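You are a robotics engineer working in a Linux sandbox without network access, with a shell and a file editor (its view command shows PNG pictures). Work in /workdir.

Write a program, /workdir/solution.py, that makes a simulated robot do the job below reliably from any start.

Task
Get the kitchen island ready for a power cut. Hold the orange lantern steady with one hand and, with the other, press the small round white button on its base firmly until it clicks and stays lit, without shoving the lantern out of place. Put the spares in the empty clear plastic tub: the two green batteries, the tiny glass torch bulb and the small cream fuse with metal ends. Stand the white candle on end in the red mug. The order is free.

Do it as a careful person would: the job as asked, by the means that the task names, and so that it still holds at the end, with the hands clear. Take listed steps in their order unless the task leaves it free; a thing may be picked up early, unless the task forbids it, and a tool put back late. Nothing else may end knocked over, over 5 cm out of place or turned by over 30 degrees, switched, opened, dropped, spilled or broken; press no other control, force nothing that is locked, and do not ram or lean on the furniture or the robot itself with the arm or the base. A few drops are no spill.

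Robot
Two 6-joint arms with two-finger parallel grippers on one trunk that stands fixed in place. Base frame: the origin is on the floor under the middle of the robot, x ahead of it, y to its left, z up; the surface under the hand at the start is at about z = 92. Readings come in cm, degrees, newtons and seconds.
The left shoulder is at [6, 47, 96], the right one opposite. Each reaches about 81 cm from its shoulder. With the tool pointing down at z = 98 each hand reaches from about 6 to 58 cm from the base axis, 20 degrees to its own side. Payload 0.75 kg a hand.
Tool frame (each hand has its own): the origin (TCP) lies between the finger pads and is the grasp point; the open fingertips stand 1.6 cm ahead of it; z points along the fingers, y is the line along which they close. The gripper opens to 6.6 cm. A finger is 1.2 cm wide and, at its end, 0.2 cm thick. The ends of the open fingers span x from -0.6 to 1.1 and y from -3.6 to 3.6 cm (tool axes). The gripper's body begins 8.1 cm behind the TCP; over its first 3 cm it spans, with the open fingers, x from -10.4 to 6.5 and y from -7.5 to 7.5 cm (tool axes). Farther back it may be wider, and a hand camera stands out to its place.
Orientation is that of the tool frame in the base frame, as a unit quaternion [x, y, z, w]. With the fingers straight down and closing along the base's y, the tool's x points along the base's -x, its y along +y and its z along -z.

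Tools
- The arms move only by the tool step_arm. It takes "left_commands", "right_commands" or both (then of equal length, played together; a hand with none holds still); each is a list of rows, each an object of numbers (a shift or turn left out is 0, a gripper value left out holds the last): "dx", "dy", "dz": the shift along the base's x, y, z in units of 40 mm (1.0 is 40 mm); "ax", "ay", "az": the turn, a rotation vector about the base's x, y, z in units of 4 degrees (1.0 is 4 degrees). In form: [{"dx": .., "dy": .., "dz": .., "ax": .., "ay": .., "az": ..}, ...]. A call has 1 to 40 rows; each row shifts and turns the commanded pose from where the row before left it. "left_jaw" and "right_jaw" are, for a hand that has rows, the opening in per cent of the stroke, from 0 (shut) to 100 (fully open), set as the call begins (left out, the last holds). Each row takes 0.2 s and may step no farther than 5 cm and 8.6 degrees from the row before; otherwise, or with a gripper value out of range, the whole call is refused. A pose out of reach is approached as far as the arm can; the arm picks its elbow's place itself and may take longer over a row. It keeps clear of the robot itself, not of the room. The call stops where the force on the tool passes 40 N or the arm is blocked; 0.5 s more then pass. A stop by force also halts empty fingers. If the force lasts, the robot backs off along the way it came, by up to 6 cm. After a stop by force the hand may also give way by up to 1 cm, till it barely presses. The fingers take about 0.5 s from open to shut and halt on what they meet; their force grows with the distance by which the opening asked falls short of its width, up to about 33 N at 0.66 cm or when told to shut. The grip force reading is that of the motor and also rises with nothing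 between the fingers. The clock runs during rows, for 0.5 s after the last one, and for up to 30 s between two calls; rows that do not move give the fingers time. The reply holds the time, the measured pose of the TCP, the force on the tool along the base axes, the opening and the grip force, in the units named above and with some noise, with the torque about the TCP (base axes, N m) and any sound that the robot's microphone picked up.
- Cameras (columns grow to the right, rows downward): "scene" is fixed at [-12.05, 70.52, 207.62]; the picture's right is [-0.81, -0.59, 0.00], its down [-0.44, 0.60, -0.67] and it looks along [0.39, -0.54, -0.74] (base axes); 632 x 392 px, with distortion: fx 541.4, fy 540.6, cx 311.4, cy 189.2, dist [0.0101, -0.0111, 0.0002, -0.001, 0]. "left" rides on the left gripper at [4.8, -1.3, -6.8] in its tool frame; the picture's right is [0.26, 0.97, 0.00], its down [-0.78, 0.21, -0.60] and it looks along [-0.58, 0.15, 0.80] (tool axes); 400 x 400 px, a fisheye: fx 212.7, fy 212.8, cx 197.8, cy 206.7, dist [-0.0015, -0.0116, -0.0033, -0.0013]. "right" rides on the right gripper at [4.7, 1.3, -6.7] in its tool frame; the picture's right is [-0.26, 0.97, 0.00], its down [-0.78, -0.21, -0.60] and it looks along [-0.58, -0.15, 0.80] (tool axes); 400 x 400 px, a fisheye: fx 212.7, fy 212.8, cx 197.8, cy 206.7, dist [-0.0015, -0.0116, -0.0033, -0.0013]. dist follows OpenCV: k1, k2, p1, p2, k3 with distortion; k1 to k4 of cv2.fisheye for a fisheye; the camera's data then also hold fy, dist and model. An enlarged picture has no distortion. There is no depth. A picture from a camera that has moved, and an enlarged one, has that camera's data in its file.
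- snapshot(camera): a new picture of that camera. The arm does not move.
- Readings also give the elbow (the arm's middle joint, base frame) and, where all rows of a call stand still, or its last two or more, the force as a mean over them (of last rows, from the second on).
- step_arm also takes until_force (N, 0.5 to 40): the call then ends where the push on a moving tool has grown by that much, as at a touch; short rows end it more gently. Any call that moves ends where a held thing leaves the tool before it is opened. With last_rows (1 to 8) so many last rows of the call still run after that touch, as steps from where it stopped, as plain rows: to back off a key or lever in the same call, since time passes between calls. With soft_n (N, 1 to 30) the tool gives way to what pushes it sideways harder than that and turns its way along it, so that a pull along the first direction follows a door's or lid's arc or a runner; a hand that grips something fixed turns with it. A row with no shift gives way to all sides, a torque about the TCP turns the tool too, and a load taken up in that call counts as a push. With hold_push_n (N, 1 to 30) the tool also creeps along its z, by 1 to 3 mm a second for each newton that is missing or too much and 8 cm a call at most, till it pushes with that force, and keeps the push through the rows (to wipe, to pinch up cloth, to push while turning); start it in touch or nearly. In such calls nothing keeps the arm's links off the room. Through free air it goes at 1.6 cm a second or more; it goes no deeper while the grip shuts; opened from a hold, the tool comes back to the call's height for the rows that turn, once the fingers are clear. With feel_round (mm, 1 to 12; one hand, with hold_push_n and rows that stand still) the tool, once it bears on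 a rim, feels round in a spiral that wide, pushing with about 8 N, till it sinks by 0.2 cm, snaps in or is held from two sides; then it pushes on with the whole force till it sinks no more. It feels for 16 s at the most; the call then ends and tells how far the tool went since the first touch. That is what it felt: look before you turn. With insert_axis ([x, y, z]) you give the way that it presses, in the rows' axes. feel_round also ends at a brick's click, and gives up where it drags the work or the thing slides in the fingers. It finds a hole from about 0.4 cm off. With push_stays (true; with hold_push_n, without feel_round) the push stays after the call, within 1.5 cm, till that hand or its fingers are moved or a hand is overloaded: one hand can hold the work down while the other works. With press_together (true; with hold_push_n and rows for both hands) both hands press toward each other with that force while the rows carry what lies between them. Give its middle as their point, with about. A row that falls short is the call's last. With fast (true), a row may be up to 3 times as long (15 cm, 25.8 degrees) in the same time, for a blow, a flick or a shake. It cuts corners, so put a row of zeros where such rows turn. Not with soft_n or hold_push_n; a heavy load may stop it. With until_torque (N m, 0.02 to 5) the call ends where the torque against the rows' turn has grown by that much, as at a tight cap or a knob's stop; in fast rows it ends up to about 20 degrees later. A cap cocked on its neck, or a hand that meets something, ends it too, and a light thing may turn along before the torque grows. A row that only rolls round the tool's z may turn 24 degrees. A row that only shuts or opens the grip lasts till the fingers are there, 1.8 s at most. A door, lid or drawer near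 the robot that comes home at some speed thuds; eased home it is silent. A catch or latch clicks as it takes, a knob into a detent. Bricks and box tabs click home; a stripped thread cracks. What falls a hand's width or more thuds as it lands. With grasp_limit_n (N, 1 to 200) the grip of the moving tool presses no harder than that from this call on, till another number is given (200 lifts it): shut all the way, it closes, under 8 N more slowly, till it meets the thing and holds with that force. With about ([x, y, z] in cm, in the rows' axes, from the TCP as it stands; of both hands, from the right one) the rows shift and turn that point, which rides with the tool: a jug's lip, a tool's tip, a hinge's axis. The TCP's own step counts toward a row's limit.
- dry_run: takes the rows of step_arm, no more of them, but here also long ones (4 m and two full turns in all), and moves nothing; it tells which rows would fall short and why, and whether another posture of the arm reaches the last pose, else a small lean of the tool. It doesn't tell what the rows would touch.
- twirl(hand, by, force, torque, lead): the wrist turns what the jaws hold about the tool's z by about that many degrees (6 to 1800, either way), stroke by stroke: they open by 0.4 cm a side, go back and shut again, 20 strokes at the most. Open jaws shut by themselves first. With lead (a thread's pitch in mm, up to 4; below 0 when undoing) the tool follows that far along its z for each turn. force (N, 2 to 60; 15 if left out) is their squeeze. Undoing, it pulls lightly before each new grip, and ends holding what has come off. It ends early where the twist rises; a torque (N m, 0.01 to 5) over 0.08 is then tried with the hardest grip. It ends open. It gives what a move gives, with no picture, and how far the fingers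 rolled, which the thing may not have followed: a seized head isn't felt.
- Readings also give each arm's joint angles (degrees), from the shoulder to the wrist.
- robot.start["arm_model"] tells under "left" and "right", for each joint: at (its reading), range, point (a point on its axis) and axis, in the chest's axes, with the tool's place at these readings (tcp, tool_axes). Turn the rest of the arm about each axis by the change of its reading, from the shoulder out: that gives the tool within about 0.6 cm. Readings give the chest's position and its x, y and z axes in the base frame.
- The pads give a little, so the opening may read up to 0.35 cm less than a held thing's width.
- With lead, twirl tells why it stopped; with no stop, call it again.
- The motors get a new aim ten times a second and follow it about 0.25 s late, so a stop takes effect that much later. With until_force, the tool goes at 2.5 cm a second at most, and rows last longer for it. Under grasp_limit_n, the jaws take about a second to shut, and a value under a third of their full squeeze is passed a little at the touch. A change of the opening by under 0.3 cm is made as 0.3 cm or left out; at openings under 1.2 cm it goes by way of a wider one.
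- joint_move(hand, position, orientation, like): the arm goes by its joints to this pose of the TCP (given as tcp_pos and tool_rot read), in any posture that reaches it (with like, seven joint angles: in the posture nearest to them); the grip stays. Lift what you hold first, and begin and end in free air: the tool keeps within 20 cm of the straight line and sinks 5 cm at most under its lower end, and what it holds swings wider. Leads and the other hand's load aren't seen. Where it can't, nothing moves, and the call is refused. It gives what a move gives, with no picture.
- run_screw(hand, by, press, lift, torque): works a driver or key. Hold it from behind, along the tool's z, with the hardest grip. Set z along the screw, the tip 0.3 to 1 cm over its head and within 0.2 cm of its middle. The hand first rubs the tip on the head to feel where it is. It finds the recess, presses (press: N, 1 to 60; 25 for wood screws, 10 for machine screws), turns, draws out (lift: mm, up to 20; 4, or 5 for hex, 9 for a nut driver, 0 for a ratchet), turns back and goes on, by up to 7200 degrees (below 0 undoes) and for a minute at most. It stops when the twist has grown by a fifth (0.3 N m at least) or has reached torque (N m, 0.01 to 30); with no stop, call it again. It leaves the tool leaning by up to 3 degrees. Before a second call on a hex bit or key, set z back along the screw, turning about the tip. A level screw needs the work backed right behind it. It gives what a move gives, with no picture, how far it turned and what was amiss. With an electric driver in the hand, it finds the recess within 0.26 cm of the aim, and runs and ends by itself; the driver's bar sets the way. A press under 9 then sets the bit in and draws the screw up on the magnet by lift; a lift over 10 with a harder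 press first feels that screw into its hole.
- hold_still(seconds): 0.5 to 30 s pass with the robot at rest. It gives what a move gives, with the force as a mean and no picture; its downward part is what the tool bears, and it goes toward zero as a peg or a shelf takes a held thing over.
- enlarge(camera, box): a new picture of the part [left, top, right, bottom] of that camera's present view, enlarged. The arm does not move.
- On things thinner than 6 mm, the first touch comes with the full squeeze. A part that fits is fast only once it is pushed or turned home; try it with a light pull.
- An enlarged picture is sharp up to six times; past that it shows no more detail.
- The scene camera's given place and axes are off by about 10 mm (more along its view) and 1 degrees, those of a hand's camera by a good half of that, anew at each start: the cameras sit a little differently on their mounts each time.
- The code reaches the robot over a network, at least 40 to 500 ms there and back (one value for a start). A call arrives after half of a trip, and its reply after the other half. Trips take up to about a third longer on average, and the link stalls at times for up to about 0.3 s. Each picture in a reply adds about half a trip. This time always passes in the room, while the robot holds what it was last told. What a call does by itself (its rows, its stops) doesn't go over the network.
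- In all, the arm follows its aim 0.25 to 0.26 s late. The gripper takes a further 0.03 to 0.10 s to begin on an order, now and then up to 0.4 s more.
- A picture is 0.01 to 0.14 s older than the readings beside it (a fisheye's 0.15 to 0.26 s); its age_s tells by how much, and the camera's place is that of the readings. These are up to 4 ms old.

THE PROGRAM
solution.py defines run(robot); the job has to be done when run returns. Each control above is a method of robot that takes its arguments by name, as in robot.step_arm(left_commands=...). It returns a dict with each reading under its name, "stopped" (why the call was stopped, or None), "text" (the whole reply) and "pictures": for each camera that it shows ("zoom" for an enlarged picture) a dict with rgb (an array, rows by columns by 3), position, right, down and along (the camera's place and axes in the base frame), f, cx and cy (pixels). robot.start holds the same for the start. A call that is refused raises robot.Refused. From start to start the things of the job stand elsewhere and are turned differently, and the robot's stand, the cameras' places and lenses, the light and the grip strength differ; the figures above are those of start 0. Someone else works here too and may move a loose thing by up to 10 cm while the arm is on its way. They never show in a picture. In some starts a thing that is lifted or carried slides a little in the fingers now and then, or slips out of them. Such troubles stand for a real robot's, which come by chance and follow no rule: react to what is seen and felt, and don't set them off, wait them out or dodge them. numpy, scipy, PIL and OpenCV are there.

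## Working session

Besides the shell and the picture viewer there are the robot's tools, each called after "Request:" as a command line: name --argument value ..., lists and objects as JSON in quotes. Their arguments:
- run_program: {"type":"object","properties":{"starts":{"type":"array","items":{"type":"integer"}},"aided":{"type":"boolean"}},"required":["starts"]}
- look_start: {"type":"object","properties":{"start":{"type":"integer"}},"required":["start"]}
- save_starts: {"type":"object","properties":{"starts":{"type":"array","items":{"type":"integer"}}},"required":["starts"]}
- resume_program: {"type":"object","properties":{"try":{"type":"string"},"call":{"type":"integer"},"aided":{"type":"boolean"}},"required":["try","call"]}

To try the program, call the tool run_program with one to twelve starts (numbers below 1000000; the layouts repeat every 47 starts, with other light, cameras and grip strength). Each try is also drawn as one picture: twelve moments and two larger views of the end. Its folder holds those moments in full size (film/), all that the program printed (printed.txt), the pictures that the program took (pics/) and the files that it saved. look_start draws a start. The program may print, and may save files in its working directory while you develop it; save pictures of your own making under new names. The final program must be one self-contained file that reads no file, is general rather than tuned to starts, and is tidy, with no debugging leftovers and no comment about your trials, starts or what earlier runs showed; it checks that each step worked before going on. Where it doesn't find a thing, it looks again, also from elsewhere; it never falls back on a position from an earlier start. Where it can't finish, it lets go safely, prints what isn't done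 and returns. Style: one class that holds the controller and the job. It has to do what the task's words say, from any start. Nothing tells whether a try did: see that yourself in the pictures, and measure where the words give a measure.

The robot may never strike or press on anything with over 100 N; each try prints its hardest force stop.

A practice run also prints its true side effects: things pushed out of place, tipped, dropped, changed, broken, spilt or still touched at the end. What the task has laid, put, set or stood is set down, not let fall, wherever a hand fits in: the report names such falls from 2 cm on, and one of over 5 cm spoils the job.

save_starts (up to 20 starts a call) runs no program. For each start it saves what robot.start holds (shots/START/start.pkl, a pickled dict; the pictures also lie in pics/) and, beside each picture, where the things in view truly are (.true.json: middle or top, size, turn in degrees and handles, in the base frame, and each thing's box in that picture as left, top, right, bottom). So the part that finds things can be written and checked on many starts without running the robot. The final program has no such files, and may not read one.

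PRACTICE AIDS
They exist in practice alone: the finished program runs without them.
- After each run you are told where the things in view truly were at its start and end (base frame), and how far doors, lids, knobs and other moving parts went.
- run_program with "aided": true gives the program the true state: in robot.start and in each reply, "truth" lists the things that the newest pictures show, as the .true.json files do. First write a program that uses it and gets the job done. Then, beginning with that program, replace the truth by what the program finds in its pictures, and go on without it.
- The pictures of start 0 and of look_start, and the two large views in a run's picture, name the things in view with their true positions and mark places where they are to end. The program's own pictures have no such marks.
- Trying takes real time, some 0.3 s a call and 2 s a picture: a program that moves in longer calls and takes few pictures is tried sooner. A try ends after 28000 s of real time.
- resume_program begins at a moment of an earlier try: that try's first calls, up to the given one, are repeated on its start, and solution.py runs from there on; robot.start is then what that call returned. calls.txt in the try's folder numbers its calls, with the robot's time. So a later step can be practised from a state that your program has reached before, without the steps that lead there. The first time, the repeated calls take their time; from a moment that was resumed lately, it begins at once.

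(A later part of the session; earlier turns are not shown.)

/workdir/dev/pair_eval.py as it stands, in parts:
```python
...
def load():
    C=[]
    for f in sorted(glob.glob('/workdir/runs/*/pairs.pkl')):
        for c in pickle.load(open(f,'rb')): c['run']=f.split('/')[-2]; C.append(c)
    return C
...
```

```bash
cd /workdir; cat src/70_carry.py
```

```text
    # -- picking and placing

    def tub_places(self, kind, tub, facings):
        """Random poses for a spare in the tub, what each costs and the way up from it.

        The less room a pose leaves for batteries that are yet to come, the more it costs.
        """
        small, solids, count = kind in SMALL, self.standing()[1:], len(facings)
        drop = 0.35 * small + 3.5 * self.random.random(count) ** 3
        facings = facings @ turn(small * self.random.normal(0, 10, (count, 3)))
        centres, radii = thing_spheres(kind)
        centres = centres @ np.swapaxes(facings, 1, 2)
        lowest = (centres[..., 2] - radii).min(1) if small else 0
        origins = on(tub, np.c_[self.random.uniform(-4, 4, (count, 2)), TUB_FLOOR + drop - lowest])
        room, below = (room_for(kind, origins - fall * UP, facings, solids) for fall in (0, drop[:, None]))
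        costs = (1.3 if small else 2) * drop + 3 * (drop > 1.6) + 4 * np.exp(-np.maximum(below, -0.8) / 0.5)
        costs[drop - lowest > 3.9] = np.inf
        if not any(thing.kind.endswith("battery") for thing in self.contents("tub")):
            spots = on(tub, plane_grid([-3.2, -3.2], (9, 9), TUB_FLOOR - TOP, 0.8).reshape(-1, 3))
            spots = spots[room_for("battery", spots, np.eye(3), solids) > 0.3]
            apart = np.min([length((origins + centre)[:, None, :2] - spots[:, :2])
                            for centre in centres.swapaxes(0, 1)], axis=0)
            left = ramp(apart - radii[0] - GRIPS["battery"][0] / 2, 0.3, 1.3).sum(1)
            costs += 15 * (1 - left / (len(spots) + 1)) if small else 12 * np.exp(-left / 4)
        return origins, facings, np.where(room > 0.25, costs, np.inf), (TUB_HEIGHT + 2.5 - drop[:, None]) * UP

    def mug_places(self, kind, mug, facings):
        """Poses for the candle on its foot in the mug, what each costs and the way up from it."""
        facings = facings @ about(1, -90)
        origins = mug.centre + MUG_FLOOR * UP - facings @ SHAPES[kind][0][0]
        return origins, facings, np.zeros(len(facings)), np.tile(10.5 * UP, (len(facings), 1))

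    def worktop_places(self, kind, worktop, facings):
        """Random poses on the free worktop, what each costs and the way up from it.

        The candle's top may be raised. A lying battery is best stood on end, to need less room in the tub.
        """
        count, (foot, top, radius) = len(facings), SHAPES[kind][0]
        origins = self.random.uniform([self.edge + 8, -45, TOP], [self.edge + 22, 45, TOP], (count, 3))
        room = room_for(kind, origins, facings, self.standing() + [lambda p: p[..., 0] - self.edge + 1])
        tilts = (kind == "candle") * np.maximum(self.random.uniform(-40, 40, count), 0)
        costs = 6 * np.exp(-np.abs(room) / 3) + np.maximum(length(origins - worktop.centre) - 45, 0) / 2 + tilts
        if kind == "lying battery":
            tilts = 90 * self.random.integers(-1, 2, count)
            costs += 12 * (tilts == 0) + 4 * (tilts < 0)
        tilted, middle = about(1, -tilts), np.add(foot, top) / 2
        origins += facings @ middle + np.outer(top[0] * np.abs(tilted[:, 2, 0]) - radius * (1 - tilted[:, 2, 2]), UP)
        facings = facings @ tilted @ about(0, 180 * (tilts != 0) * self.random.integers(0, 2, count))
        return origins - facings @ middle, facings, np.where(room > 2, costs, np.inf), np.tile(7 * UP, (count, 1))

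    def rate_grasps(self, arm, thing, solids, strength=0.0, count=4000, lifting=True):
        """The possible ones of some random grasps, in the thing's own frame, with their ways in and their costs."""
        tcp, tool, cost = grasps(thing.kind, self.random, count, lifting)
        back, facing = 7 * unit(UP - tool[:, 2, 1, None] * tool[..., 1] - tool[..., 2]), about(2, thing.yaw)
        way, reach = self.reach_costs(arm, on(thing, tcp), facing @ tool, back @ facing.T, strength)
        cost = self.with_gaps(arm, way, cost + reach, solids, GRIPS[thing.kind][1], most=max(1500, count // 3))
        options = SimpleNamespace(tcp=tcp, tool=tool, back=back, way=way.swapaxes(0, 1), cost=cost)
        return among(options, np.isfinite(cost))

    def plan_place(self, arm, thing, grasp, target, count=40000):
        """The cheapest way to set a thing down with one of some grasps: in the tub, in the mug or on the worktop."""
        if not len(grasp.cost):
            return None
        grasp = among(grasp, np.arange(count) % len(grasp.cost))
        places = {"tub": self.tub_places, "mug": self.mug_places, "worktop": self.worktop_places}[target.kind]
        outstretched = bearing(target.centre - arm.shoulder) - bearing(grasp.tool[..., 2])
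        facings = about(2, self.random.normal(outstretched, self.random.choice([25, 140], count)))
        origin, facing, cost, back = places(thing.kind, target, facings)
        for tried in arm.held.tried if arm.held else ():
            cost += 6 * np.exp(-(length(origin - tried) / 2.5) ** 2)
        tcp, tool = origin + np.einsum("nij,nj->ni", facing, grasp.tcp), facing @ grasp.tool
        way, reach = self.reach_costs(arm, tcp, tool, back)
        cost = self.with_gaps(arm, way, grasp.cost + cost + reach + effort(grasp.way[:, -1], way[-1]),
                              self.solids(arm, [thing]), GRIPS[thing.kind][0] + 1, most=count // 5)
        best = cost.argmin()
        return SimpleNamespace(arm=arm, grasp=among(grasp, best), origin=origin[best], tcp=tcp[best], tool=tool[best],
                               back=back[best], posture=way[-1, best], cost=cost[best])

    def approach(self, arm, thing, grasp):
        """Opens the fingers for a thing and brings them to where the way in to a grasp begins."""
        self.park(self.other(arm))
        if abs(self.width(arm) - GRIPS[thing.kind][1]) > 0.3:
            self.set_jaw(arm, GRIPS[thing.kind][1])
        self.travel(arm, grasp.way[-1])

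    def check_room(self, arm, tcp, tool, without):
        """It is a setback if a pose that has been corrected since it was planned is no longer clear."""
        if self.gap(arm, self.line(arm, tcp, tool)[-1:], self.solids(arm, without), arm.opening) < -0.3:
            raise Setback(f"there is no room for the {arm.name} hand")

    def close_in(self, arm, thing, grasp, short=0.0):
        """Moves along the way in to a grasp, up to a share of it short of its end."""
        tool = about(2, thing.yaw) @ grasp.tool
        arm.way_out = on(thing, grasp.tcp + grasp.back), tool
        self.glide(arm, on(thing, grasp.tcp + short * grasp.back), tool, 0.4 if short else 0.2)

    def grip(self, arm, thing, grasp):
        """Shuts the fingers on a thing. It is a setback if they do not come to its width."""
        width, opening, force = GRIPS[thing.kind]
        if not -0.5 < self.set_jaw(arm, 0, force) - width < 0.4:
            self.set_jaw(arm, opening)
            raise Setback(f"the grip on the {thing.kind} failed")
        arm.held = SimpleNamespace(thing=thing, grasp=grasp, width=arm.opening, posture=self.joints(arm),
                                   spheres=np.zeros((0, 4)), tried=[])

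    def check_grip(self, arm):
        """It is a setback if the fingers have lost what they held."""
        if arm.held and self.width(arm) < 0.55 * arm.held.width:
            thing, arm.held = arm.held.thing, None
            self.set_jaw(arm, GRIPS[thing.kind][1])
            if thing.kind == "lantern":
                self.bear(arm, np.zeros(3), self.joints(arm))
            else:
                thing.centre, self.let_go = at_height(self.pose(arm)[0], 0), thing
                self.forget(thing)
            raise Setback(f"the {thing.kind} has slipped out of the {arm.name} hand")

    def note_load(self, arm):
        """Notes the room that the held thing takes up in the tool frame."""
        (centres, radii), grasp = thing_spheres(arm.held.thing.kind), arm.held.grasp
        arm.held.spheres = np.c_[(centres - grasp.tcp) @ grasp.tool, radii]

    def glance_at_load(self, arm):
        """A hand picture in the tool frame, in which what the hand holds is not left out."""
        held, arm.held = arm.held, None
        try:
            return posed(self.glance(arm), arm.lens + arm.lens_error, arm.lens_axes)
        finally:
            arm.held = held

    def check_candle(self, arm):
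        """It is a setback if the candle has turned between the fingers. Notes how it is held now."""
        view, swung = self.glance_at_load(arm), self.joints(arm) + np.outer([-2, 2], np.eye(6)[0])
        self.drive(arm, [swung[self.gap(arm, swung, self.solids(arm)).argmax()]])
        grasp = arm.held.grasp
        shift = candle_shift(view, self.glance_at_load(arm), grasp, self.random)
        if abs(shift[0]) > 10:
            grasp.tcp, grasp.tool = swivelled(grasp, shift)
            self.note_load(arm)
            raise Setback("the candle has turned between the fingers")

    def lower(self, arm, tcp, tool, beyond):
        """Lowers a load to a pose, or some cm beyond it, until it is felt to rest. Gives its height above the pose."""
        self.glide(arm, tcp + 0.9 * UP, tool, within=0.25)
        (here, tool), lag = self.pose(arm), 0
        while lag < 0.3 and here[2] > tcp[2] - beyond + 0.1:
            goal = here - min(0.45, here[2] - tcp[2] + beyond) * UP
            self.follow(arm, self.line(arm, goal, tool), pace=0.5)
            here, tool = self.pose(arm)
            lag = max(lag + here[2] - goal[2] - 0.1, 0)
        self.check_grip(arm)
        return here[2] - tcp[2]

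    def release(self, arm, opening):
        """Lets go of the held thing where it is, and notes its pose."""
        (tcp, tool), thing, grasp = self.pose(arm), arm.held.thing, arm.held.grasp
        facing, middle = tool @ grasp.tool.T, np.mean(SHAPES[thing.kind][0][:2], axis=0)
        thing.centre, thing.yaw = at_height(tcp + facing @ (middle - grasp.tcp), 0), bearing(facing[:, 0])
        if thing.kind == "lying battery" and abs(facing[2, 0]) > 0.7:
            thing.kind = "battery"
        self.set_jaw(arm, opening)
        arm.held, thing.credit, self.things = None, 0, self.besides([thing]) + [thing]

    def put(self, arm, target):
        """Sets the held thing down at a target, and tells whether there was a way to."""
        thing, grasp, tried = arm.held.thing, among(arm.held.grasp, None), arm.held.tried
        grasp.way, inside = self.joints(arm)[None, None], target.kind != "worktop"
        place = cheapest([self.plan_place(arm, thing, grasp, target)])
        if place is None or inside and len(tried) > 2:
            return False
        self.travel(arm, place.posture)
        self.check_grip(arm)
        if thing.kind == "candle":
            self.check_candle(arm)
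        view, planned = self.snap(arm), target.centre
        if inside:
            self.confirm(target, [view, self.overview(target)])
        tcp = place.tcp + target.centre - planned
        self.check_room(arm, tcp, place.tool, [target] + self.contents(target.kind))
        self.glide(arm, tcp + place.back, place.tool, within=0.7)
        arm.way_out = tcp + place.back, place.tool
        tried.append(place.origin)
        height = self.lower(arm, tcp, place.tool, beyond={"candle": 0.9, "battery": 0.2}.get(thing.kind, 0))
        if not -0.7 < height < 0.8 and len(tried) == 1:
            raise Setback(f"the {thing.kind} does not come to rest at the right height")
        self.release(arm, STROKE if target.kind == "mug" else GRIPS[thing.kind][0] + 1)
        if inside:
            thing.home, self.let_go = True, thing
        if target.kind == "mug":
            thing.kind, thing.centre = "standing candle", target.centre
        self.withdraw(arm)
        return True

    def pick(self, thing, targets):
        """Takes a thing up so that it can be set down at the first possible one of some targets."""
        if thing.kind == "candle":
            self.find_wick(thing)
        for target in targets:
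            for count in (4000, 40000):
                options = ((arm, self.rate_grasps(arm, thing, self.solids(arm), count=count)) for arm in self.arms)
                plan = cheapest(self.plan_place(arm, thing, grasp, target) for arm, grasp in options)
                if plan:
                    return self.take(plan.arm, thing, plan.grasp)
        raise Setback(f"no hand can take the {thing.kind}")

    def take(self, arm, thing, grasp):
        """Closes in on a thing, checking its place on the way, grips it and lifts it."""
        self.approach(arm, thing, grasp)
        for short in (0.45, 0):
            self.confirm(thing, [self.snap(arm)])
            self.check_room(arm, on(thing, grasp.tcp), about(2, thing.yaw) @ grasp.tool, [thing])
            self.close_in(arm, thing, grasp, short)
        self.grip(arm, thing, grasp)
        self.note_load(arm)
        self.things = self.besides([thing])
        self.withdraw(arm)
        self.check_grip(arm)
        return arm

    def deliver(self, kind, container, count=1):
        """Sees to it that a container holds count things of a kind.

        A thing goes by way of the worktop if it needs another grip or the other arm.
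        """
        container = self.obtain(container)
        self.check_delivery(container)
        self.find_obstacles()
        while sum(thing.kind.endswith(kind) for thing in self.contents(container.kind)) < count:
            nearby = worktop_before(min(self.arms, key=lambda arm: length(arm.shoulder - container.centre)))
            laden = next((arm for arm in self.arms if arm.held), None)
            arm = laden or self.pick(self.obtain(kind), [container, nearby])
            if not self.put(arm, container):
                self.put(arm, nearby)
                raise Setback(f"the {kind} has to be gripped anew")
            self.check_delivery(container)

    def look_into(self, container):
        """Views of a container from a hand above it and from the scene camera. Corrects its pose by them."""
        arm = min(self.arms, key=lambda arm: length(self.pose(arm)[0] - container.centre))
        above = self.look_at(arm, container.centre + 4 * UP, 18, slant=20,
                             without=[container] + self.contents(container.kind))
        if above:
            above.seen = grow(above.seen, -6)       # the very tip of a finger would pass for a metal cap
        self.park(arm)
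        views = [view for view in (above, self.overview(container)) if view]
        self.confirm(container, views)
        return views

    def shows_inside(self, thing, container, views):
        """Whether views show a thing in a container. Notes where it has come to rest.

        A small thing is judged from above alone, and leniently, as nothing else in the tub is like it.
        """
        views = [posed(view, view.position - TUB_FLOOR * UP, view.axes) for view in views]
        where = {"point": container.centre, "without": [thing, container]}
        if container.kind == "mug":
            found = self.detect("standing candle", views, reach=2.8, **where)
        elif thing.kind in SMALL:
            found = self.detect(thing.kind, views[:1], reach=5.5, enough=0.3, **where)
        else:
            found = self.sight(thing.kind, views, reach=5.5, **where)
        if not found or np.abs((found.centre - container.centre) @ about(2, container.yaw)).max() > 5.4:
            return False
        thing.kind, thing.centre, thing.yaw = found.kind, found.centre, found.yaw
        return True

    def find_inside(self, thing, container):
        """Looks into a container, a few times if need be, and tells whether a thing shows among its contents."""
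        others = [other for other in self.contents(container.kind) if other is not thing]
        biggest_first = sorted([thing] + others, key=lambda each: -size_of(each.kind)[0])
        for _ in range(3):
            views = self.look_into(container)
            if any([self.shows_inside(each, container, views) and each is thing for each in biggest_first]):
                return True
        return False

    def check_delivery(self, container):
        """Looks for the thing that last left a hand, if it was meant for a container. Unless inside, it is lost."""
        thing = self.let_go
        if thing is None or container_for(thing) != container.kind:
            return
        inside = length(thing.centre - container.centre) < 12 and self.find_inside(thing, container)
        self.let_go = None
        if inside:
            thing.home, self.things = True, self.besides([thing]) + [thing]
        elif thing.home:
            self.forget(thing)
            raise Setback(f"the {thing.kind} does not show in the {container.kind}")

    def inspect(self, kind):
        """Looks into a container once more. It is a setback unless it still stands and holds its biggest thing."""
        if self.contents(kind):
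            biggest = max(self.contents(kind), key=lambda thing: size_of(thing.kind)[0])
            if not self.find_inside(biggest, self.obtain(kind)):
                raise Setback(f"the {biggest.kind} no longer shows in the {kind}")

    def unload(self):
        """Sets down on the worktop whatever the hands still hold."""
        for arm in self.arms:
            if arm.held and not self.put(arm, worktop_before(arm)):
                raise Setback(f"there is no room for the {arm.held.thing.kind}")
```

```bash
cd /workdir; sed -n 110,180p runs/057_start21176/log.txt | cut -c1-260; sed -n 170,186p runs/057_start21176/calls.txt | cut -c1-300
```

```text
 152    256s   detect bulb ('bulb(60.0,3.0,0.0,139)', 0.61, 'err(0.0,1.2,135) z0.9 t135')
 152    256s   shows_inside bulb(60.0,3.0,0.0,139) True err(0.0,1.2,135) z0.9 t135
 152    256s recover
 154    259s deliver candle mug
 154    259s  check_delivery mug
 154    259s  pick candle .
 154    259s   find_wick candle
 156    263s    confirm candle(38.4,-34.9,0.0,75) -> candle(38.4,-34.9,0.0,75) 0.74 reg err(-0.4,0.4,180) z1.0 t0
 159    266s    confirm candle(38.4,-34.9,0.0,75) -> candle(38.5,-35.0,0.0,75) 0.69 reg err(-0.3,0.3,-180) z1.0 t0
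 160    266s    confirm candle(38.5,-35.0,0.0,75) -> candle(38.5,-34.9,0.0,75) 0.85 reg err(-0.3,0.4,-180) z1.0 t0
      wick 0.016
      wick 0.308
 160    266s   plan left 0 grasps -> mug None
 160    266s   plan right 0 grasps -> mug None
 160    266s   plan left 0 grasps -> mug None
 160    266s   plan right 0 grasps -> mug None
 160    266s   plan left 0 grasps -> worktop None
 160    266s   plan right 0 grasps -> worktop None
 160    266s   plan left 0 grasps -> worktop None
 160    266s   plan right 0 grasps -> worktop None
 160    266s SETBACK no hand can take the candle
 160    266s recover
 163    274s deliver candle mug
 163    274s  check_delivery mug
 163    274s  pick candle .
 163    274s   find_wick candle
 165    276s    confirm candle(38.5,-34.9,0.0,-105) -> candle(38.4,-34.9,0.0,-105) 0.87 reg err(-0.4,0.4,0) z1.0 t0
 168    280s    confirm candle(38.4,-34.9,0.0,-105) -> candle(38.5,-34.9,0.0,-105) 0.69 reg err(-0.3,0.4,0) z1.0 t0
 169    280s    confirm candle(38.5,-34.9,0.0,-105) -> candle(38.5,-34.9,0.0,-105) 0.86 reg err(-0.3,0.4,-0) z1.0 t0
      wick 0.284
      wick 0.017
 169    280s   plan left 0 grasps -> mug None
 169    280s   plan right 929 grasps -> mug 5.7 at [ 52.66 -35.48   8.6 ] z [ 0.96 -0.16 -0.22] roll 0.00
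 169    280s   take right candle *
 170    284s    jaw right 3.6 -> 3.54 F 0.0 tip [ 39.92 -29.03   9.13] z [ 0.11  0.15 -0.98] q [24. -1. 99.  6. 73. 75.]
 172    287s    confirm candle(38.5,-34.9,0.0,-105) -> candle(38.5,-34.9,0.0,-105) 0.74 reg err(-0.3,0.4,-0) z1.0 t0
 174    289s    confirm candle(38.5,-34.9,0.0,-105) -> candle(38.4,-34.9,0.0,-105) 0.67 reg err(-0.4,0.4,0) z1.0 t0
   STOPPED 179 stopped in row 1 (right hand): the force on the tool passed its limit at 55 N (the readings are from after the stop); the commanded pose is now the measured one
 179    294s SETBACK the right arm was stopped: stopped in row 1 (right hand): the force on the tool passed its limit at 55 N (the readings are from after the stop); the commanded pose is now the measured one
 179    294s recover
 184    304s deliver candle mug
 184    304s  check_delivery mug
 184    304s  pick candle .
 184    304s   find_wick candle
 186    307s    confirm candle(38.4,-34.9,0.0,-105) -> candle(37.9,-34.7,0.0,-108) 0.78 reg err(-0.5,0.4,-0) z1.0 t0
 187    307s    route 7 legs
 189    315s    confirm candle(37.9,-34.7,0.0,-108) -> candle(38.0,-34.8,0.0,-108) 0.68 reg err(-0.4,0.3,0) z1.0 t0
 190    315s    confirm candle(38.0,-34.8,0.0,-108) -> candle(38.0,-34.8,0.0,-108) 0.80 reg err(-0.4,0.3,-0) z1.0 t0
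      wick 0.467
      wick 0.004
 190    315s   plan left 0 grasps -> mug None
 190    315s   plan right 972 grasps -> mug 5.6 at [ 52.66 -35.49   8.6 ] z [ 0.97 -0.18 -0.16] roll -0.01
 190    315s   take right candle *
 191    320s    jaw right 3.6 -> 3.54 F 0.1 tip [ 39.07 -22.56   7.46] z [ 0.18 -0.54 -0.82] q [ 51.  21.  78. -29. 100. -55.]
 191    320s    route 3 legs
 193    328s    confirm candle(38.0,-34.8,0.0,-108) -> candle(38.0,-34.8,0.0,-108) 0.73 reg err(-0.4,0.3,-0) z1.0 t0
 195    330s    confirm candle(38.0,-34.8,0.0,-108) -> candle(38.1,-34.8,0.0,-108) 0.67 reg err(-0.3,0.3,0) z1.0 t0
 197    333s    jaw right 0 -> 1.97 F 31.8 tip [ 36.47 -39.96   0.3 ] z [ 0.05  0.15 -0.99] q [  7.  -7. 122.   8.  61. 110.]
 199    336s  put right mug
 199    336s   plan right 1 grasps -> mug 5.7 at [ 52.66 -35.51   8.6 ] z [ 0.97 -0.2  -0.16] roll -0.01
 199    336s   route 4 legs
      candle shift [2.5 0.5 0.  0. ]
 205    345s   confirm mug(51.6,-35.3,0.0,-154) -> mug(51.5,-35.3,0.0,-152) 0.33 UNREG err(-0.3,0.3,1) z4.5 t0
 212    356s   lowered [ 0.17 -0.    0.27] width 1.94
 212    356s   release right 6.6
 213    358s    jaw right 6.6 -> 6.55 F 0.1 tip [ 52.54 -35.63  13.49] z [ 0.97 -0.2  -0.15] q [  31.   -1.  126. -114.   47.  130.]
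 216    363s  check_delivery mug
 220    373s   confirm mug(51.5,-35.3,0.0,-152) -> mug(51.6,-35.3,0.0,-153) 0.60 reg err(-0.3,0.3,-0) z4.5 t0
 220    373s   detect standing candle ('standing candle(51.9,-36.3,0.0,-180)', 0.63, 'err(-0.3,0.4,-168) z8.6 t90')
 220    373s   shows_inside standing candle(51.9,-36.3,0.0,-180) True err(-0.3,0.4,-168) z8.6 t90
 220    373s recover
170 284.2 s step_arm
171 286.6 s step_arm
172 286.7 s snapshot
173 288.7 s step_arm
174 288.8 s snapshot
175 290.6 s step_arm
176 291.6 s step_arm
177 292.6 s step_arm
178 293.6 s step_arm
179 294.5 s step_arm
180 296.1 s hold_still
181 297.7 s step_arm
182 299.3 s step_arm
183 303.5 s step_arm
184 303.6 s snapshot
185 306.7 s step_arm
186 306.8 s snapshot
```

```bash
cd /workdir; cat src/40_ctrl.py
```

```text
# ----------------------------------------------------------------- the job

class PowerCutJob:
    """Drives both arms, keeps track of the things and does the job."""

    def __init__(self, robot):
        self.robot, self.reply = robot, robot.start
        self.random = np.random.default_rng(0)
        self.arms = [make_arm(name, robot.start) for name in ("left", "right")]
        for arm in self.arms:
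            camera, (tcp, tool) = make_view(robot.start["pictures"][arm.name]), self.read_pose(arm)
            arm.lens, arm.lens_axes = (camera.position - tcp) @ tool, tool.T @ camera.axes
        self.scene_error = np.zeros(6)
        self.chart = np.zeros(CHART_SHAPE, np.float32)
        self.edge = WORK_LOW[0]
        self.things, self.last_seen, self.vain_searches, self.let_go = [], {}, [], None
        self.lantern_place, self.misses, self.clicked = None, 0, False

    # -- readings

    def call(self, control, **arguments):
        """Uses one of the robot's controls and keeps its readings. A click at the held lantern is its button's."""
        reply = getattr(self.robot, control)(**arguments)
        if "left_tcp_pos" in reply:
            self.reply = reply
        if "click" in str(reply.get("heard")) and any(map(self.holds_lantern, self.arms)):
            self.clicked = True
        return reply

    def other(self, arm):
        return self.arms[arm is self.arms[0]]

    def holds_lantern(self, arm):
        return arm.held is not None and arm.held.thing.kind == "lantern"

    def width(self, arm):
        return self.reply[f"{arm.name}_width"]

    def read_pose(self, arm):
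        return (np.array(self.reply[f"{arm.name}_tcp_pos"]),
                Rotation.from_quat(self.reply[f"{arm.name}_tool_rot"]).as_matrix())

    def read_joints(self, arm, pose=None):
        """The motors' angles, refined by the tool's pose, which reads more finely."""
        q = np.array(self.reply[f"{arm.name}_joint angles"])[arm.joints] * arm.sense
        fine = inverse(arm, *(pose or self.read_pose(arm)), np.sign(q[4]))
        return fine if np.abs(fine - q).max() < 1.0 else q

    def joints(self, arm):
        return self.read_joints(arm) + arm.offsets

    def pose(self, arm, q=None):
        """The best estimate of the tool's true pose."""
        tcp, tool = forward(arm, self.joints(arm) if q is None else q)
        return tcp + arm.slip[:3], turn(arm.slip[3:]) @ tool

    def branch(self, arm):
        return np.sign(self.joints(arm)[4])

    def solve(self, arm, tcp, tool, branch):
        return inverse(arm, tcp - arm.slip[:3], turn(-arm.slip[3:]) @ tool, branch)

    # -- moving

    def send(self, arm, aims, rest=1, **options):
        """Leads the aim through some joint angles, the first of which it is at."""
        tcp, tool = forward(arm, np.array(aims))
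        steps = np.hstack([np.diff(tcp, axis=0), turn_between(tool[:-1], tool[1:])]) if len(aims) > 1 else []
        rows = []
        for step in steps:
            parts = int(max(length(step[:3]) / 4.8, length(step[3:]) / 8.3)) + 1
            rows += [dict(zip(("dx", "dy", "dz", "ax", "ay", "az"), (step / 4 / parts).tolist()))] * parts
        rows += [{"dx": 0.0}] * rest
        for first in range(0, len(rows), 40):
            reply = self.call("step_arm", **{f"{arm.name}_commands": rows[first:first + 40]}, **options)
            if reply["stopped"]:
                for each in self.arms:      # a stop puts the aims where the arms are
                    each.burden, each.way = np.zeros(3), np.zeros(6)
                    each.aim = self.aim_for(each, self.joints(each))
                raise Setback(f"the {arm.name} arm was stopped: {reply['stopped']}")
        return reply

    def aim_for(self, arm, q):
        """The aim that brings the soft joints to a posture, against their friction and the arm's burden."""
        return q - arm.offsets + trail(arm, q, arm.way) + joint_torques(arm, q, arm.burden) / STIFFNESS

    def drive(self, arm, path, pace=2.8, **options):
        """Follows a path of joint angles through free air at some cm a row."""
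        last = turned = self.joints(arm)
        aims = [self.aim_for(arm, last)]
        for goal in path:
            tcp, tool = forward(arm, np.linspace(last, goal, 9))
            extent = max(length(np.diff(tcp, axis=0)).sum(), length(turn_between(tool[:-1], tool[1:])).sum() / 2.4,
                         np.abs(goal - last).max() / 2.8)
            for q in np.linspace(last, goal, int(extent / pace) + 2)[1:]:
                clear = np.abs(q - turned) > 0.08
                arm.way, turned = np.where(clear, np.sign(q - turned), arm.way), np.where(clear, q, turned)
                aims.append(self.aim_for(arm, q))
            last = goal
        self.send(arm, aims, **options)
        arm.aim = self.aim_for(arm, self.joints(arm))

    def calibrate_friction(self, arm):
        """Rocks all joints a little and sets the leads by the motion that is lost on turning back."""
        middle, lost = self.joints(arm), []
        for way in (1, -1, 1):
            goal = middle + way * np.array([1.2, -1.8, 2.0, 2.0, 2.0, 2.0])
            self.drive(arm, [goal], pace=0.7)
            lost.append((goal - self.joints(arm)) / (trail(arm, middle, arm.way) - trail(arm, middle, -arm.way)))
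        arm.friction = np.clip(0.9 * arm.friction * (1 + np.mean(lost[1:], axis=0)), 0.2, 1.6)

    def shift_aim(self, arm, aim):
        """Moves an arm's aim, whether or not the joints can follow."""
        aims, arm.aim = np.linspace(arm.aim, aim, 4), aim
        return self.send(arm, aims, rest=2)

    def bear(self, arm, force, q):
        """Makes the fingertips exert a force on what they touch at a posture, or less if the strain reads high."""
        change = joint_torques(arm, q, force - arm.burden)
        arm.way = np.where(np.abs(change) > 0.02, np.sign(change), arm.way)
        for arm.burden in np.linspace(arm.burden, force, 2 + int(length(force - arm.burden) / 5) * force.any())[1:]:
            if length(self.shift_aim(arm, self.aim_for(arm, q))[f"{arm.name}_mean force"]) > 24:
                break

    def line(self, arm, tcp, tool):
        """Joint angles along the straight way to a tool pose."""
        start, facing = self.pose(arm)
        swing = turn_between(facing, tool)
        share = np.linspace(0, 1, int(max(length(tcp - start), length(swing) / 3)) + 2)[1:, None]
        return self.solve(arm, start + share * (tcp - start), turn(share * swing) @ facing, self.branch(arm))

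    def follow(self, arm, path, pace):
        """Drives along the joint angles of a tool's way. It is a setback if a joint would have to swing round."""
        if np.abs(np.diff(np.vstack([self.joints(arm), path]), axis=0)).max() > 25:
            raise Setback(f"the {arm.name} arm cannot move straight there")
        self.drive(arm, path, pace)

    def glide(self, arm, tcp, tool, within=0.4, pace=1.0):
        """Moves the tool straight to a pose, leg by leg, and corrects what the soft joints leave over."""
        owed = np.zeros(6)
        for _ in range(len(self.line(arm, tcp, tool)) // 3 + 3):
            path = self.line(arm, tcp, tool)[:4]
            self.follow(arm, path, pace)
            (reached, facing), owed = self.pose(arm), owed + path[-1] - self.joints(arm)
            if length(reached - self.pose(arm, self.joints(arm) + owed)[0]) > 1.8:
                self.send(arm, [arm.aim + owed, arm.aim])
                raise Setback(f"something is in the {arm.name} hand's way")
            if length(reached - tcp) < within and length(turn_between(facing, tool)) < 8 * within:
                break

    def withdraw(self, arm):
        """Takes a hand back out the way it went in, at the second try if need be."""
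        way_out, arm.way_out = arm.way_out, None
        if way_out:
            try:
                self.glide(arm, *way_out, within=0.8)
            except Setback:
                self.glide(arm, *way_out, within=0.8)

    def set_jaw(self, arm, opening, force=200):
        """Opens or shuts a gripper and gives the width it comes to."""
        self.send(arm, [self.joints(arm)], rest=6 if force < 200 else 3, grasp_limit_n=force,
                  **{f"{arm.name}_jaw": float(np.clip(100 * opening / STROKE, 0, 100))})
        arm.opening = self.width(arm)
        return arm.opening

    # -- planning

    def solids(self, arm, without=()):
        """All that an arm has to keep clear of, but for the worktop. A lost thing may be anywhere round its place."""
        other = self.other(arm)
        lost = [cylinder(spot, spot + 9 * UP, 15) for kind, spot in self.last_seen.items()
                if kind in TALL and self.missing(kind) and kind not in self.vain_searches]
        return arm_solids(other, self.joints(other)) + [MAST] + self.standing(without) + lost

    def standing(self, without=()):
        """The solids that stand on the worktop."""
        back = back_of_worktop(self.edge)
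        for thing in self.things:
            if thing.kind != "lantern" and thing.centre[0] > self.edge + FREE_DEPTH - 5:
                back = eased(back, thing.centre + 4 * UP, 6)
        return [back] + [solid for thing in self.besides(without) for solid in thing_solids(thing)]

    def besides(self, without):
        return [thing for thing in self.things if not any(thing is left_out for left_out in without)]

    def gaps(self, arm, q, solids, opening=None):
        """The gaps that postures leave to each of the solids, to the worktop and to the arm itself.

        The hand counts as it is, or as empty if an opening is given. Its fingertips may near the worktop.
        """
        load = arm.held.spheres if arm.held and opening is None else None
        centres, radii = arm_spheres(arm, q, arm.opening if opening is None else opening, load)
        surface = eased(worktop, forward(arm, q)[0][..., None, :])
        return np.array([clearance(centres, radii, [solid]) for solid in solids + [surface]]
                        + [own_gap(arm, q, centres, radii) + 1.5])

    def gap(self, arm, q, solids, opening=None):
        return self.gaps(arm, q, solids, opening).min(0)

    def route(self, arm, goal, margin=2.5):
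        """A clear path of straight legs in joint space, or None. Near its ends it may be as tight as they are."""
        start, solids = self.joints(arm), self.solids(arm)
        ends = np.array([start, goal])
        end_tcps, end_gaps = forward(arm, ends)[0], self.gaps(arm, ends, solids)

        def clear(a, b):
            q = np.linspace(a, b, int(np.abs(b - a).max() / 2.5) + 3)
            tcp = forward(arm, q)[0]
            away = length(tcp[:, None] - end_tcps)
            allowed = np.minimum(margin, (end_gaps[:, None] - 0.3 + 0.12 * away).min(2))
            needed = np.maximum(allowed.min(0), np.minimum(allowed, 0.8))
            inward = np.minimum(self.edge + 4 if arm.held else 10, (end_tcps[:, 0] - 2 + 0.1 * away).min(1))
            upward = np.minimum(TOP + 11, (end_tcps[:, 2] - 1.5 + 0.15 * away).min(1))
            return ((tcp[:, 0] > inward) & (tcp[:, 2] > upward)).all() and (self.gaps(arm, q, solids) > needed).all()

        def apart(a, b):
            return length(JOINT_WEIGHTS * (a - b))

        def link(paths, via):
            nearest = sorted(paths[1:], key=lambda path: apart(path[-1], via))[:2]
            return next((path + [via] for path in paths[:1] + nearest if clear(path[-1], via)), None)

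        if clear(start, goal):
            return [goal]
        outward, homeward = [[start]], [[goal]]
        for spread in (12, 25, 8, 45):
            share = np.clip(self.random.uniform(-0.2, 1.2, (500, 1)), 0, 1)
            vias = start + share * (goal - start) + self.random.normal(0, spread, (500, 6)) / JOINT_WEIGHTS
            vias = vias[comfort(arm, vias) > 0]
            vias = vias[self.gap(arm, vias, solids) > margin]
            for via in vias[np.argsort(apart(vias, start) + apart(vias, goal))][:50]:
                out, back = link(outward, via), link(homeward, via)
                if out and back:
                    return out[1:] + back[-2::-1]
                outward, homeward = outward + [out] * bool(out), homeward + [back] * bool(back)
        return None

    def travel(self, arm, goal, path=None):
        """Moves an arm to a posture by a clear way."""
        path = path or self.route(arm, goal)
        if path is None:
            raise Setback(f"the {arm.name} arm has no clear way")
        self.drive(arm, path)
        if np.abs(self.joints(arm) - goal).max() > 8:
            motor = goal - arm.offsets
            tcp, tool = forward(arm, motor)
            self.call("joint_move", hand=arm.name, position=tcp.tolist(),
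                      orientation=Rotation.from_matrix(tool).as_quat().tolist(),
                      like=np.insert(motor * arm.sense, 2, 0).tolist())

    def postures(self, arm, tcp, tool):
        """For each tool pose, the more comfortable of the wrist's two postures, and its comfort."""
        both = np.array([self.solve(arm, tcp, tool, branch) for branch in (1, -1)])
        ease = comfort(arm, both)
        bent_down = (ease[0] > 3) & (np.abs(both[0, ..., 3]) < 125) | (ease[0] >= ease[1])
        return np.where(bent_down[..., None], both[0], both[1]), np.where(bent_down, ease[0], ease[1])

    def reach_costs(self, arm, tcp, tool, back, strength=0.0):
        """The postures on the straight way to tool poses from a little back, and what their joint angles cost.

        With strength, a bent elbow is worth more: a stretched arm cannot tell force from friction.
        """
        q = self.postures(arm, tcp, tool)[0]
        way = np.array([q] + [self.solve(arm, tcp + share * back, tool, np.sign(q[:, 4])) for share in (0.2, 0.55, 1)])
        ease = np.where(np.abs(np.diff(way, axis=0)).max((0, 2)) < 25, comfort(arm, way).min(0), -1)
        costs = 1.5 * np.exp(-np.abs(ease) / 5) + strength * np.exp((40 - q[:, 2]) / 12) + 0.5 * (q[:, 4] < 0)
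        return way, np.where(ease > 0, costs, np.inf)

    def with_gaps(self, arm, way, costs, solids, opening, most=1500):
        """Adds what the closeness of each solid costs. Only some of the cheaper ways are checked and stay in."""
        tried = np.argsort(costs + 2 * self.random.gumbel(size=len(costs)))[:min(most, np.isfinite(costs).sum())]
        gaps, result = np.full((len(solids) + 2, len(tried)), np.inf), np.full(len(costs), np.inf)
        for q in way:
            gaps = np.minimum(gaps, self.gaps(arm, q[tried], solids, opening))
            clear = gaps.min(0) > 0.25
            tried, gaps = tried[clear], gaps[:, clear]
        result[tried] = costs[tried] + 5 * np.exp(-gaps / 0.7).sum(0)
        return result

    def rest_posture(self, arm):
        """The folded posture that hides least of the worktop from the scene camera."""
        swings = np.sign(arm.shoulder[1]) * np.arange(-15, 91, 15)
        postures = np.array([[swing, -35, 95, 0, 100, 0] for swing in swings], float)
        camera = self.robot.start["pictures"]["scene"]["position"]
        rays = unit(plane_grid(WORK_LOW, (WORK_HIGH - WORK_LOW).astype(int) // 4, cell=4).reshape(-1, 3) - camera)
        centres, radii = arm_spheres(arm, postures, STROKE)
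        miss = length(np.cross((centres - camera)[:, :, None], rays)) - radii[:, None]
        return postures[np.argmin((miss < 2).any(1).sum(1) + np.abs(swings) / 15)]

    def park(self, arm):
        """Folds an arm away, unless it holds something."""
        goal = self.rest_posture(arm)
        if not arm.held and np.abs(self.joints(arm) - goal).max() > 12:
            self.travel(arm, goal)
```

```bash
cd /workdir; sed -n 1,80p dev/full.py; python3 - <<'E'
import pickle
L=pickle.load(open('runs/057_start21176/log.pkl','rb'))
print(type(L), len(L))
x=L[0] if isinstance(L,list) else list(L.items())[0]
print(str(x)[:800])
E
```

```text
import sys,shutil; sys.path.insert(0,'/workdir/dev')
import trace_job, harness
def run(robot):
    shutil.copy('/workdir/dev/job.py','job.py')
    harness.main(robot, lambda r: trace_job.Traced(r).run())
<class 'list'> 333
('start', {}, {'stopped': None, 'text': 'time: 0.0\nleft_tcp_pos: [30.08, 46.96, 119.25]\nleft_tool_rot: [0.0, 1.0, 0.001, -0.004]\nleft_ft_force: [-0.2, 0.8, 0.1]\nleft_ft_torque: [0.01, 0.02, 0.0]\nleft_width: 6.61\nleft_finger_force: 0.1\nleft_joint angles: [0.1, -16.7, 0.0, 81.5, -0.1, 115.7, 0.1]\nleft_elbow: [3.09, 47.0, 126.4]\nright_tcp_pos: [29.27, -19.91, 119.73]\nright_tool_rot: [0.0, 1.0, -0.003, -0.003]\nright_ft_force: [0.2, 0.6, 1.2]\nright_ft_torque: [-0.05, 0.05, 0.02]\nright_width: 6.61\nright_finger_force: 0.0\nright_joint angles: [49.3, 7.3, 0.0, 53.3, 0.0, 119.9, 49.2]\nright_elbow: [12.39, -39.59, 125.02]\nchest position: [-0.0, -0.01, 96.0]\nchest axes: [[1.0, 0.0, 0.0], [0.0, 1.0, 0.0], [0.0, 0.0, 1.0]]', 'time': 0.0, 'left_tcp_pos': [30.08, 46.96, 119.25], 'left_to
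```

```bash
cd /workdir; python3 - <<'E'
import pickle, numpy as np
L=pickle.load(open('runs/057_start21176/log.pkl','rb'))
for i in range(170,184):
    n,a,r=L[i]
    rows=a.get('right_commands') or []
    tot=np.sum([[x.get(k,0) for k in ('dx','dy','dz')] for x in rows],axis=0)*4 if rows else None
    print(i,n,len(rows),None if tot is None else tot.round(2), r.get('right_tcp_pos'), r.get('right_ft_force'), r.get('right_mean force'), r.get('right_joint angles'), r.get('stopped'))
for i in range(192,199):
    n,a,r=L[i]
    rows=a.get('right_commands') or []
    tot=np.sum([[x.get(k,0) for k in ('dx','dy','dz')] for x in rows],axis=0)*4 if rows else None
    print(i,n,len(rows),None if tot is None else tot.round(2), r.get('right_tcp_pos'), r.get('right_ft_force'), r.get('right_mean force'), r.get('right_joint angles'), r.get('stopped'))
E
ls runs/057_start21176/pics | head -100 | tr '\n' ' '; cat runs/057_start21176/printed.txt | tail
```

```text
170 step_arm 3 [0. 0. 0.] [40.13, -29.6, 103.1] [9.5, 2.8, 0.4] [10.57, 3.37, 1.64] [23.1, -2.8, 0.0, 99.9, 8.0, 71.5, 77.1] None
171 step_arm 9 [ -3.09 -11.46  -2.45] [37.15, -41.09, 101.07] [14.1, 1.2, 2.3] None [2.2, -11.3, 0.0, 113.3, 14.4, 72.5, 107.1] None
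172 snapshot 0 None None None None None None
173 step_arm 5 [ 0.64  0.21 -4.43] [37.52, -40.99, 97.6] [1.1, -1.0, 6.6] None [2.3, -9.2, 0.0, 118.1, 15.3, 65.2, 105.4] None
174 snapshot 0 None None None None None None
175 step_arm 5 [-0.12  0.27 -3.26] [37.49, -40.68, 94.28] [2.0, -1.0, 6.6] None [3.7, -7.6, 0.0, 123.1, 14.8, 57.1, 104.9] None
176 step_arm 2 [-0.13  0.12 -0.73] [37.45, -40.68, 93.93] [4.3, -2.7, 21.8] None [3.7, -7.9, 0.0, 124.3, 15.2, 55.3, 103.9] None
177 step_arm 2 [-0.1   0.08 -0.39] [37.44, -40.72, 93.92] [-2.7, -6.1, 23.9] None [3.7, -8.1, 0.0, 124.6, 15.1, 54.9, 104.8] None
178 step_arm 2 [-0.33  0.14 -0.41] [37.4, -40.68, 93.91] [-6.6, -6.2, 23.5] None [3.7, -8.1, 0.0, 124.6, 15.2, 55.0, 104.2] None
179 step_arm 3 [0. 0. 0.] [36.95, -40.53, 93.9] [4.5, -0.6, 6.0] [-10.76, -6.13, 25.6] [3.9, -8.2, 0.0, 124.7, 15.3, 56.2, 104.1] stopped in row 1 (right hand): the force on the tool passed its limit at 55 N (the readings are from after the stop); the commanded pose is now the measured one
180 hold_still 0 None [36.94, -40.52, 93.9] [4.7, -0.4, 6.4] [5.15, -0.3, 6.01] [3.9, -8.2, 0.0, 124.7, 15.3, 56.1, 104.1] None
181 step_arm 5 [-0.01 -0.5   4.18] [36.7, -40.89, 97.19] [1.0, 0.8, -10.4] None [3.3, -10.6, 0.0, 120.3, 14.1, 63.8, 106.1] None
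182 step_arm 5 [ 0.3  -0.35  3.29] [37.12, -41.33, 100.4] [2.6, 1.9, -8.7] None [2.1, -12.6, 0.0, 116.0, 14.1, 68.8, 105.9] None
183 step_arm 18 [-11.02  -5.31  19.35] [26.66, -46.53, 120.3] [2.8, 1.8, -8.7] None [-1.2, -35.3, 0.0, 95.3, 2.7, 99.0, 1.2] None
192 step_arm 35 [ -2.53 -19.38   0.79] [36.07, -40.87, 100.92] [14.3, 1.4, 4.2] None [4.8, -12.8, 0.0, 114.5, 10.9, 73.0, 114.4] None
193 snapshot 0 None None None None None None
194 step_arm 5 [ 0.51  0.03 -4.5 ] [36.52, -41.02, 97.16] [2.9, -1.0, 6.2] None [5.3, -10.3, 0.0, 119.4, 10.0, 65.2, 112.5] None
195 snapshot 0 None None None None None None
196 step_arm 5 [ 0.15  0.2  -3.14] [36.66, -40.89, 94.16] [1.7, -1.0, 6.6] None [5.8, -7.8, 0.0, 122.9, 10.2, 59.1, 112.4] None
197 step_arm 3 [0. 0. 0.] [36.65, -40.89, 94.13] [-1.4, -1.5, 5.3] [-1.26, -1.39, 5.58] [5.8, -7.7, 0.0, 122.9, 10.2, 59.1, 112.4] None
198 step_arm 5 [-0.2  -0.44  4.75] [36.22, -41.1, 97.53] [1.0, 1.9, -10.8] None [5.3, -10.1, 0.0, 118.3, 9.6, 67.6, 113.9] None
000_left.json 000_left.png 000_right.json 000_right.png 000_scene.json 000_scene.png 004_zoom.json 004_zoom.png 005_zoom.json 005_zoom.png 006_zoom.json 006_zoom.png 007_zoom.json 007_zoom.png 008_zoom.json 008_zoom.png 009_zoom.json 009_zoom.png 010_zoom.json 010_zoom.png 011_zoom.json 011_zoom.png 014_left.json 014_left.png 016_left.json 016_left.png 019_left.json 019_left.png 027_right.json 027_right.png 029_right.json 029_right.png 036_zoom.json 036_zoom.png 038_zoom.json 038_zoom.png 040_scene.json 040_scene.png 044_left.json 044_left.png 046_left.json 046_left.png 059_left.json 059_left.png 060_zoom.json 060_zoom.png 073_left.json 073_left.png 076_zoom.json 076_zoom.png 078_scene.json 078_scene.png 082_right.json 082_right.png 084_right.json 084_right.png 093_right.json 093_right.png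 094_zoom.json 094_zoom.png 105_right.json 105_right.png 108_zoom.json 108_zoom.png 110_scene.json 110_scene.png 114_right.json 114_right.png 116_right.json 116_right.png 127_right.json 127_right.png 128_zoom.json 128_zoom.png 144_right.json 144_right.png 147_zoom.json 147_zoom.png 149_scene.json 149_scene.png 152_left.json 152_left.png 154_left.json 154_left.png 162_left.json 162_left.png 163_zoom.json 163_zoom.png 178_left.json 178_left.png 180_zoom.json 180_zoom.png 182_scene.json 182_scene.png 184_right.json 184_right.png 185_zoom.json 185_zoom.png 187_right.json 187_right.png 
```

```bash
cd /workdir; python3 - <<'E'
import pickle, numpy as np, glob
rows=[]
for f in sorted(glob.glob('runs/0[45]*/log.pkl')):
    try: L=pickle.load(open(f,'rb'))
    except Exception as e: continue
    prev=None
    for i,(n,a,r) in enumerate(L):
        for h in ('left','right'):
            if a.get(h+'_jaw')==0 and prev is not None and prev[h+'_tcp_pos'][2]<97:
                rows.append((f.split('/')[1],i,h,prev[h+'_ft_force'][2],(r.get(h+'_mean force') or [0,0,0])[2],r[h+'_width'],prev[h+'_width'],bool(r['stopped'])))
        if 'left_tcp_pos' in r: prev=r
print(len(rows))
z=np.array([r[3] for r in rows]); print(np.percentile(z,[5,25,50,75,90,95,99]))
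for r in rows:
    if r[3]>14 or r[4]>14 or r[7]: print(r)
E
grep -h -o "passed its limit at [0-9]* N" runs/0[45]*/log.txt | sort | uniq -c
```

```text
184
[-3.485  1.275  6.05   6.8    7.57   8.255 10.865]
('057_start21176', 42, 'left', 14.6, 11.55, 1.28, 2.78, False)
('057_start21176', 179, 'right', 23.5, 25.6, 2.46, 3.54, True)
     33 passed its limit at 40 N
      2 passed its limit at 55 N
```

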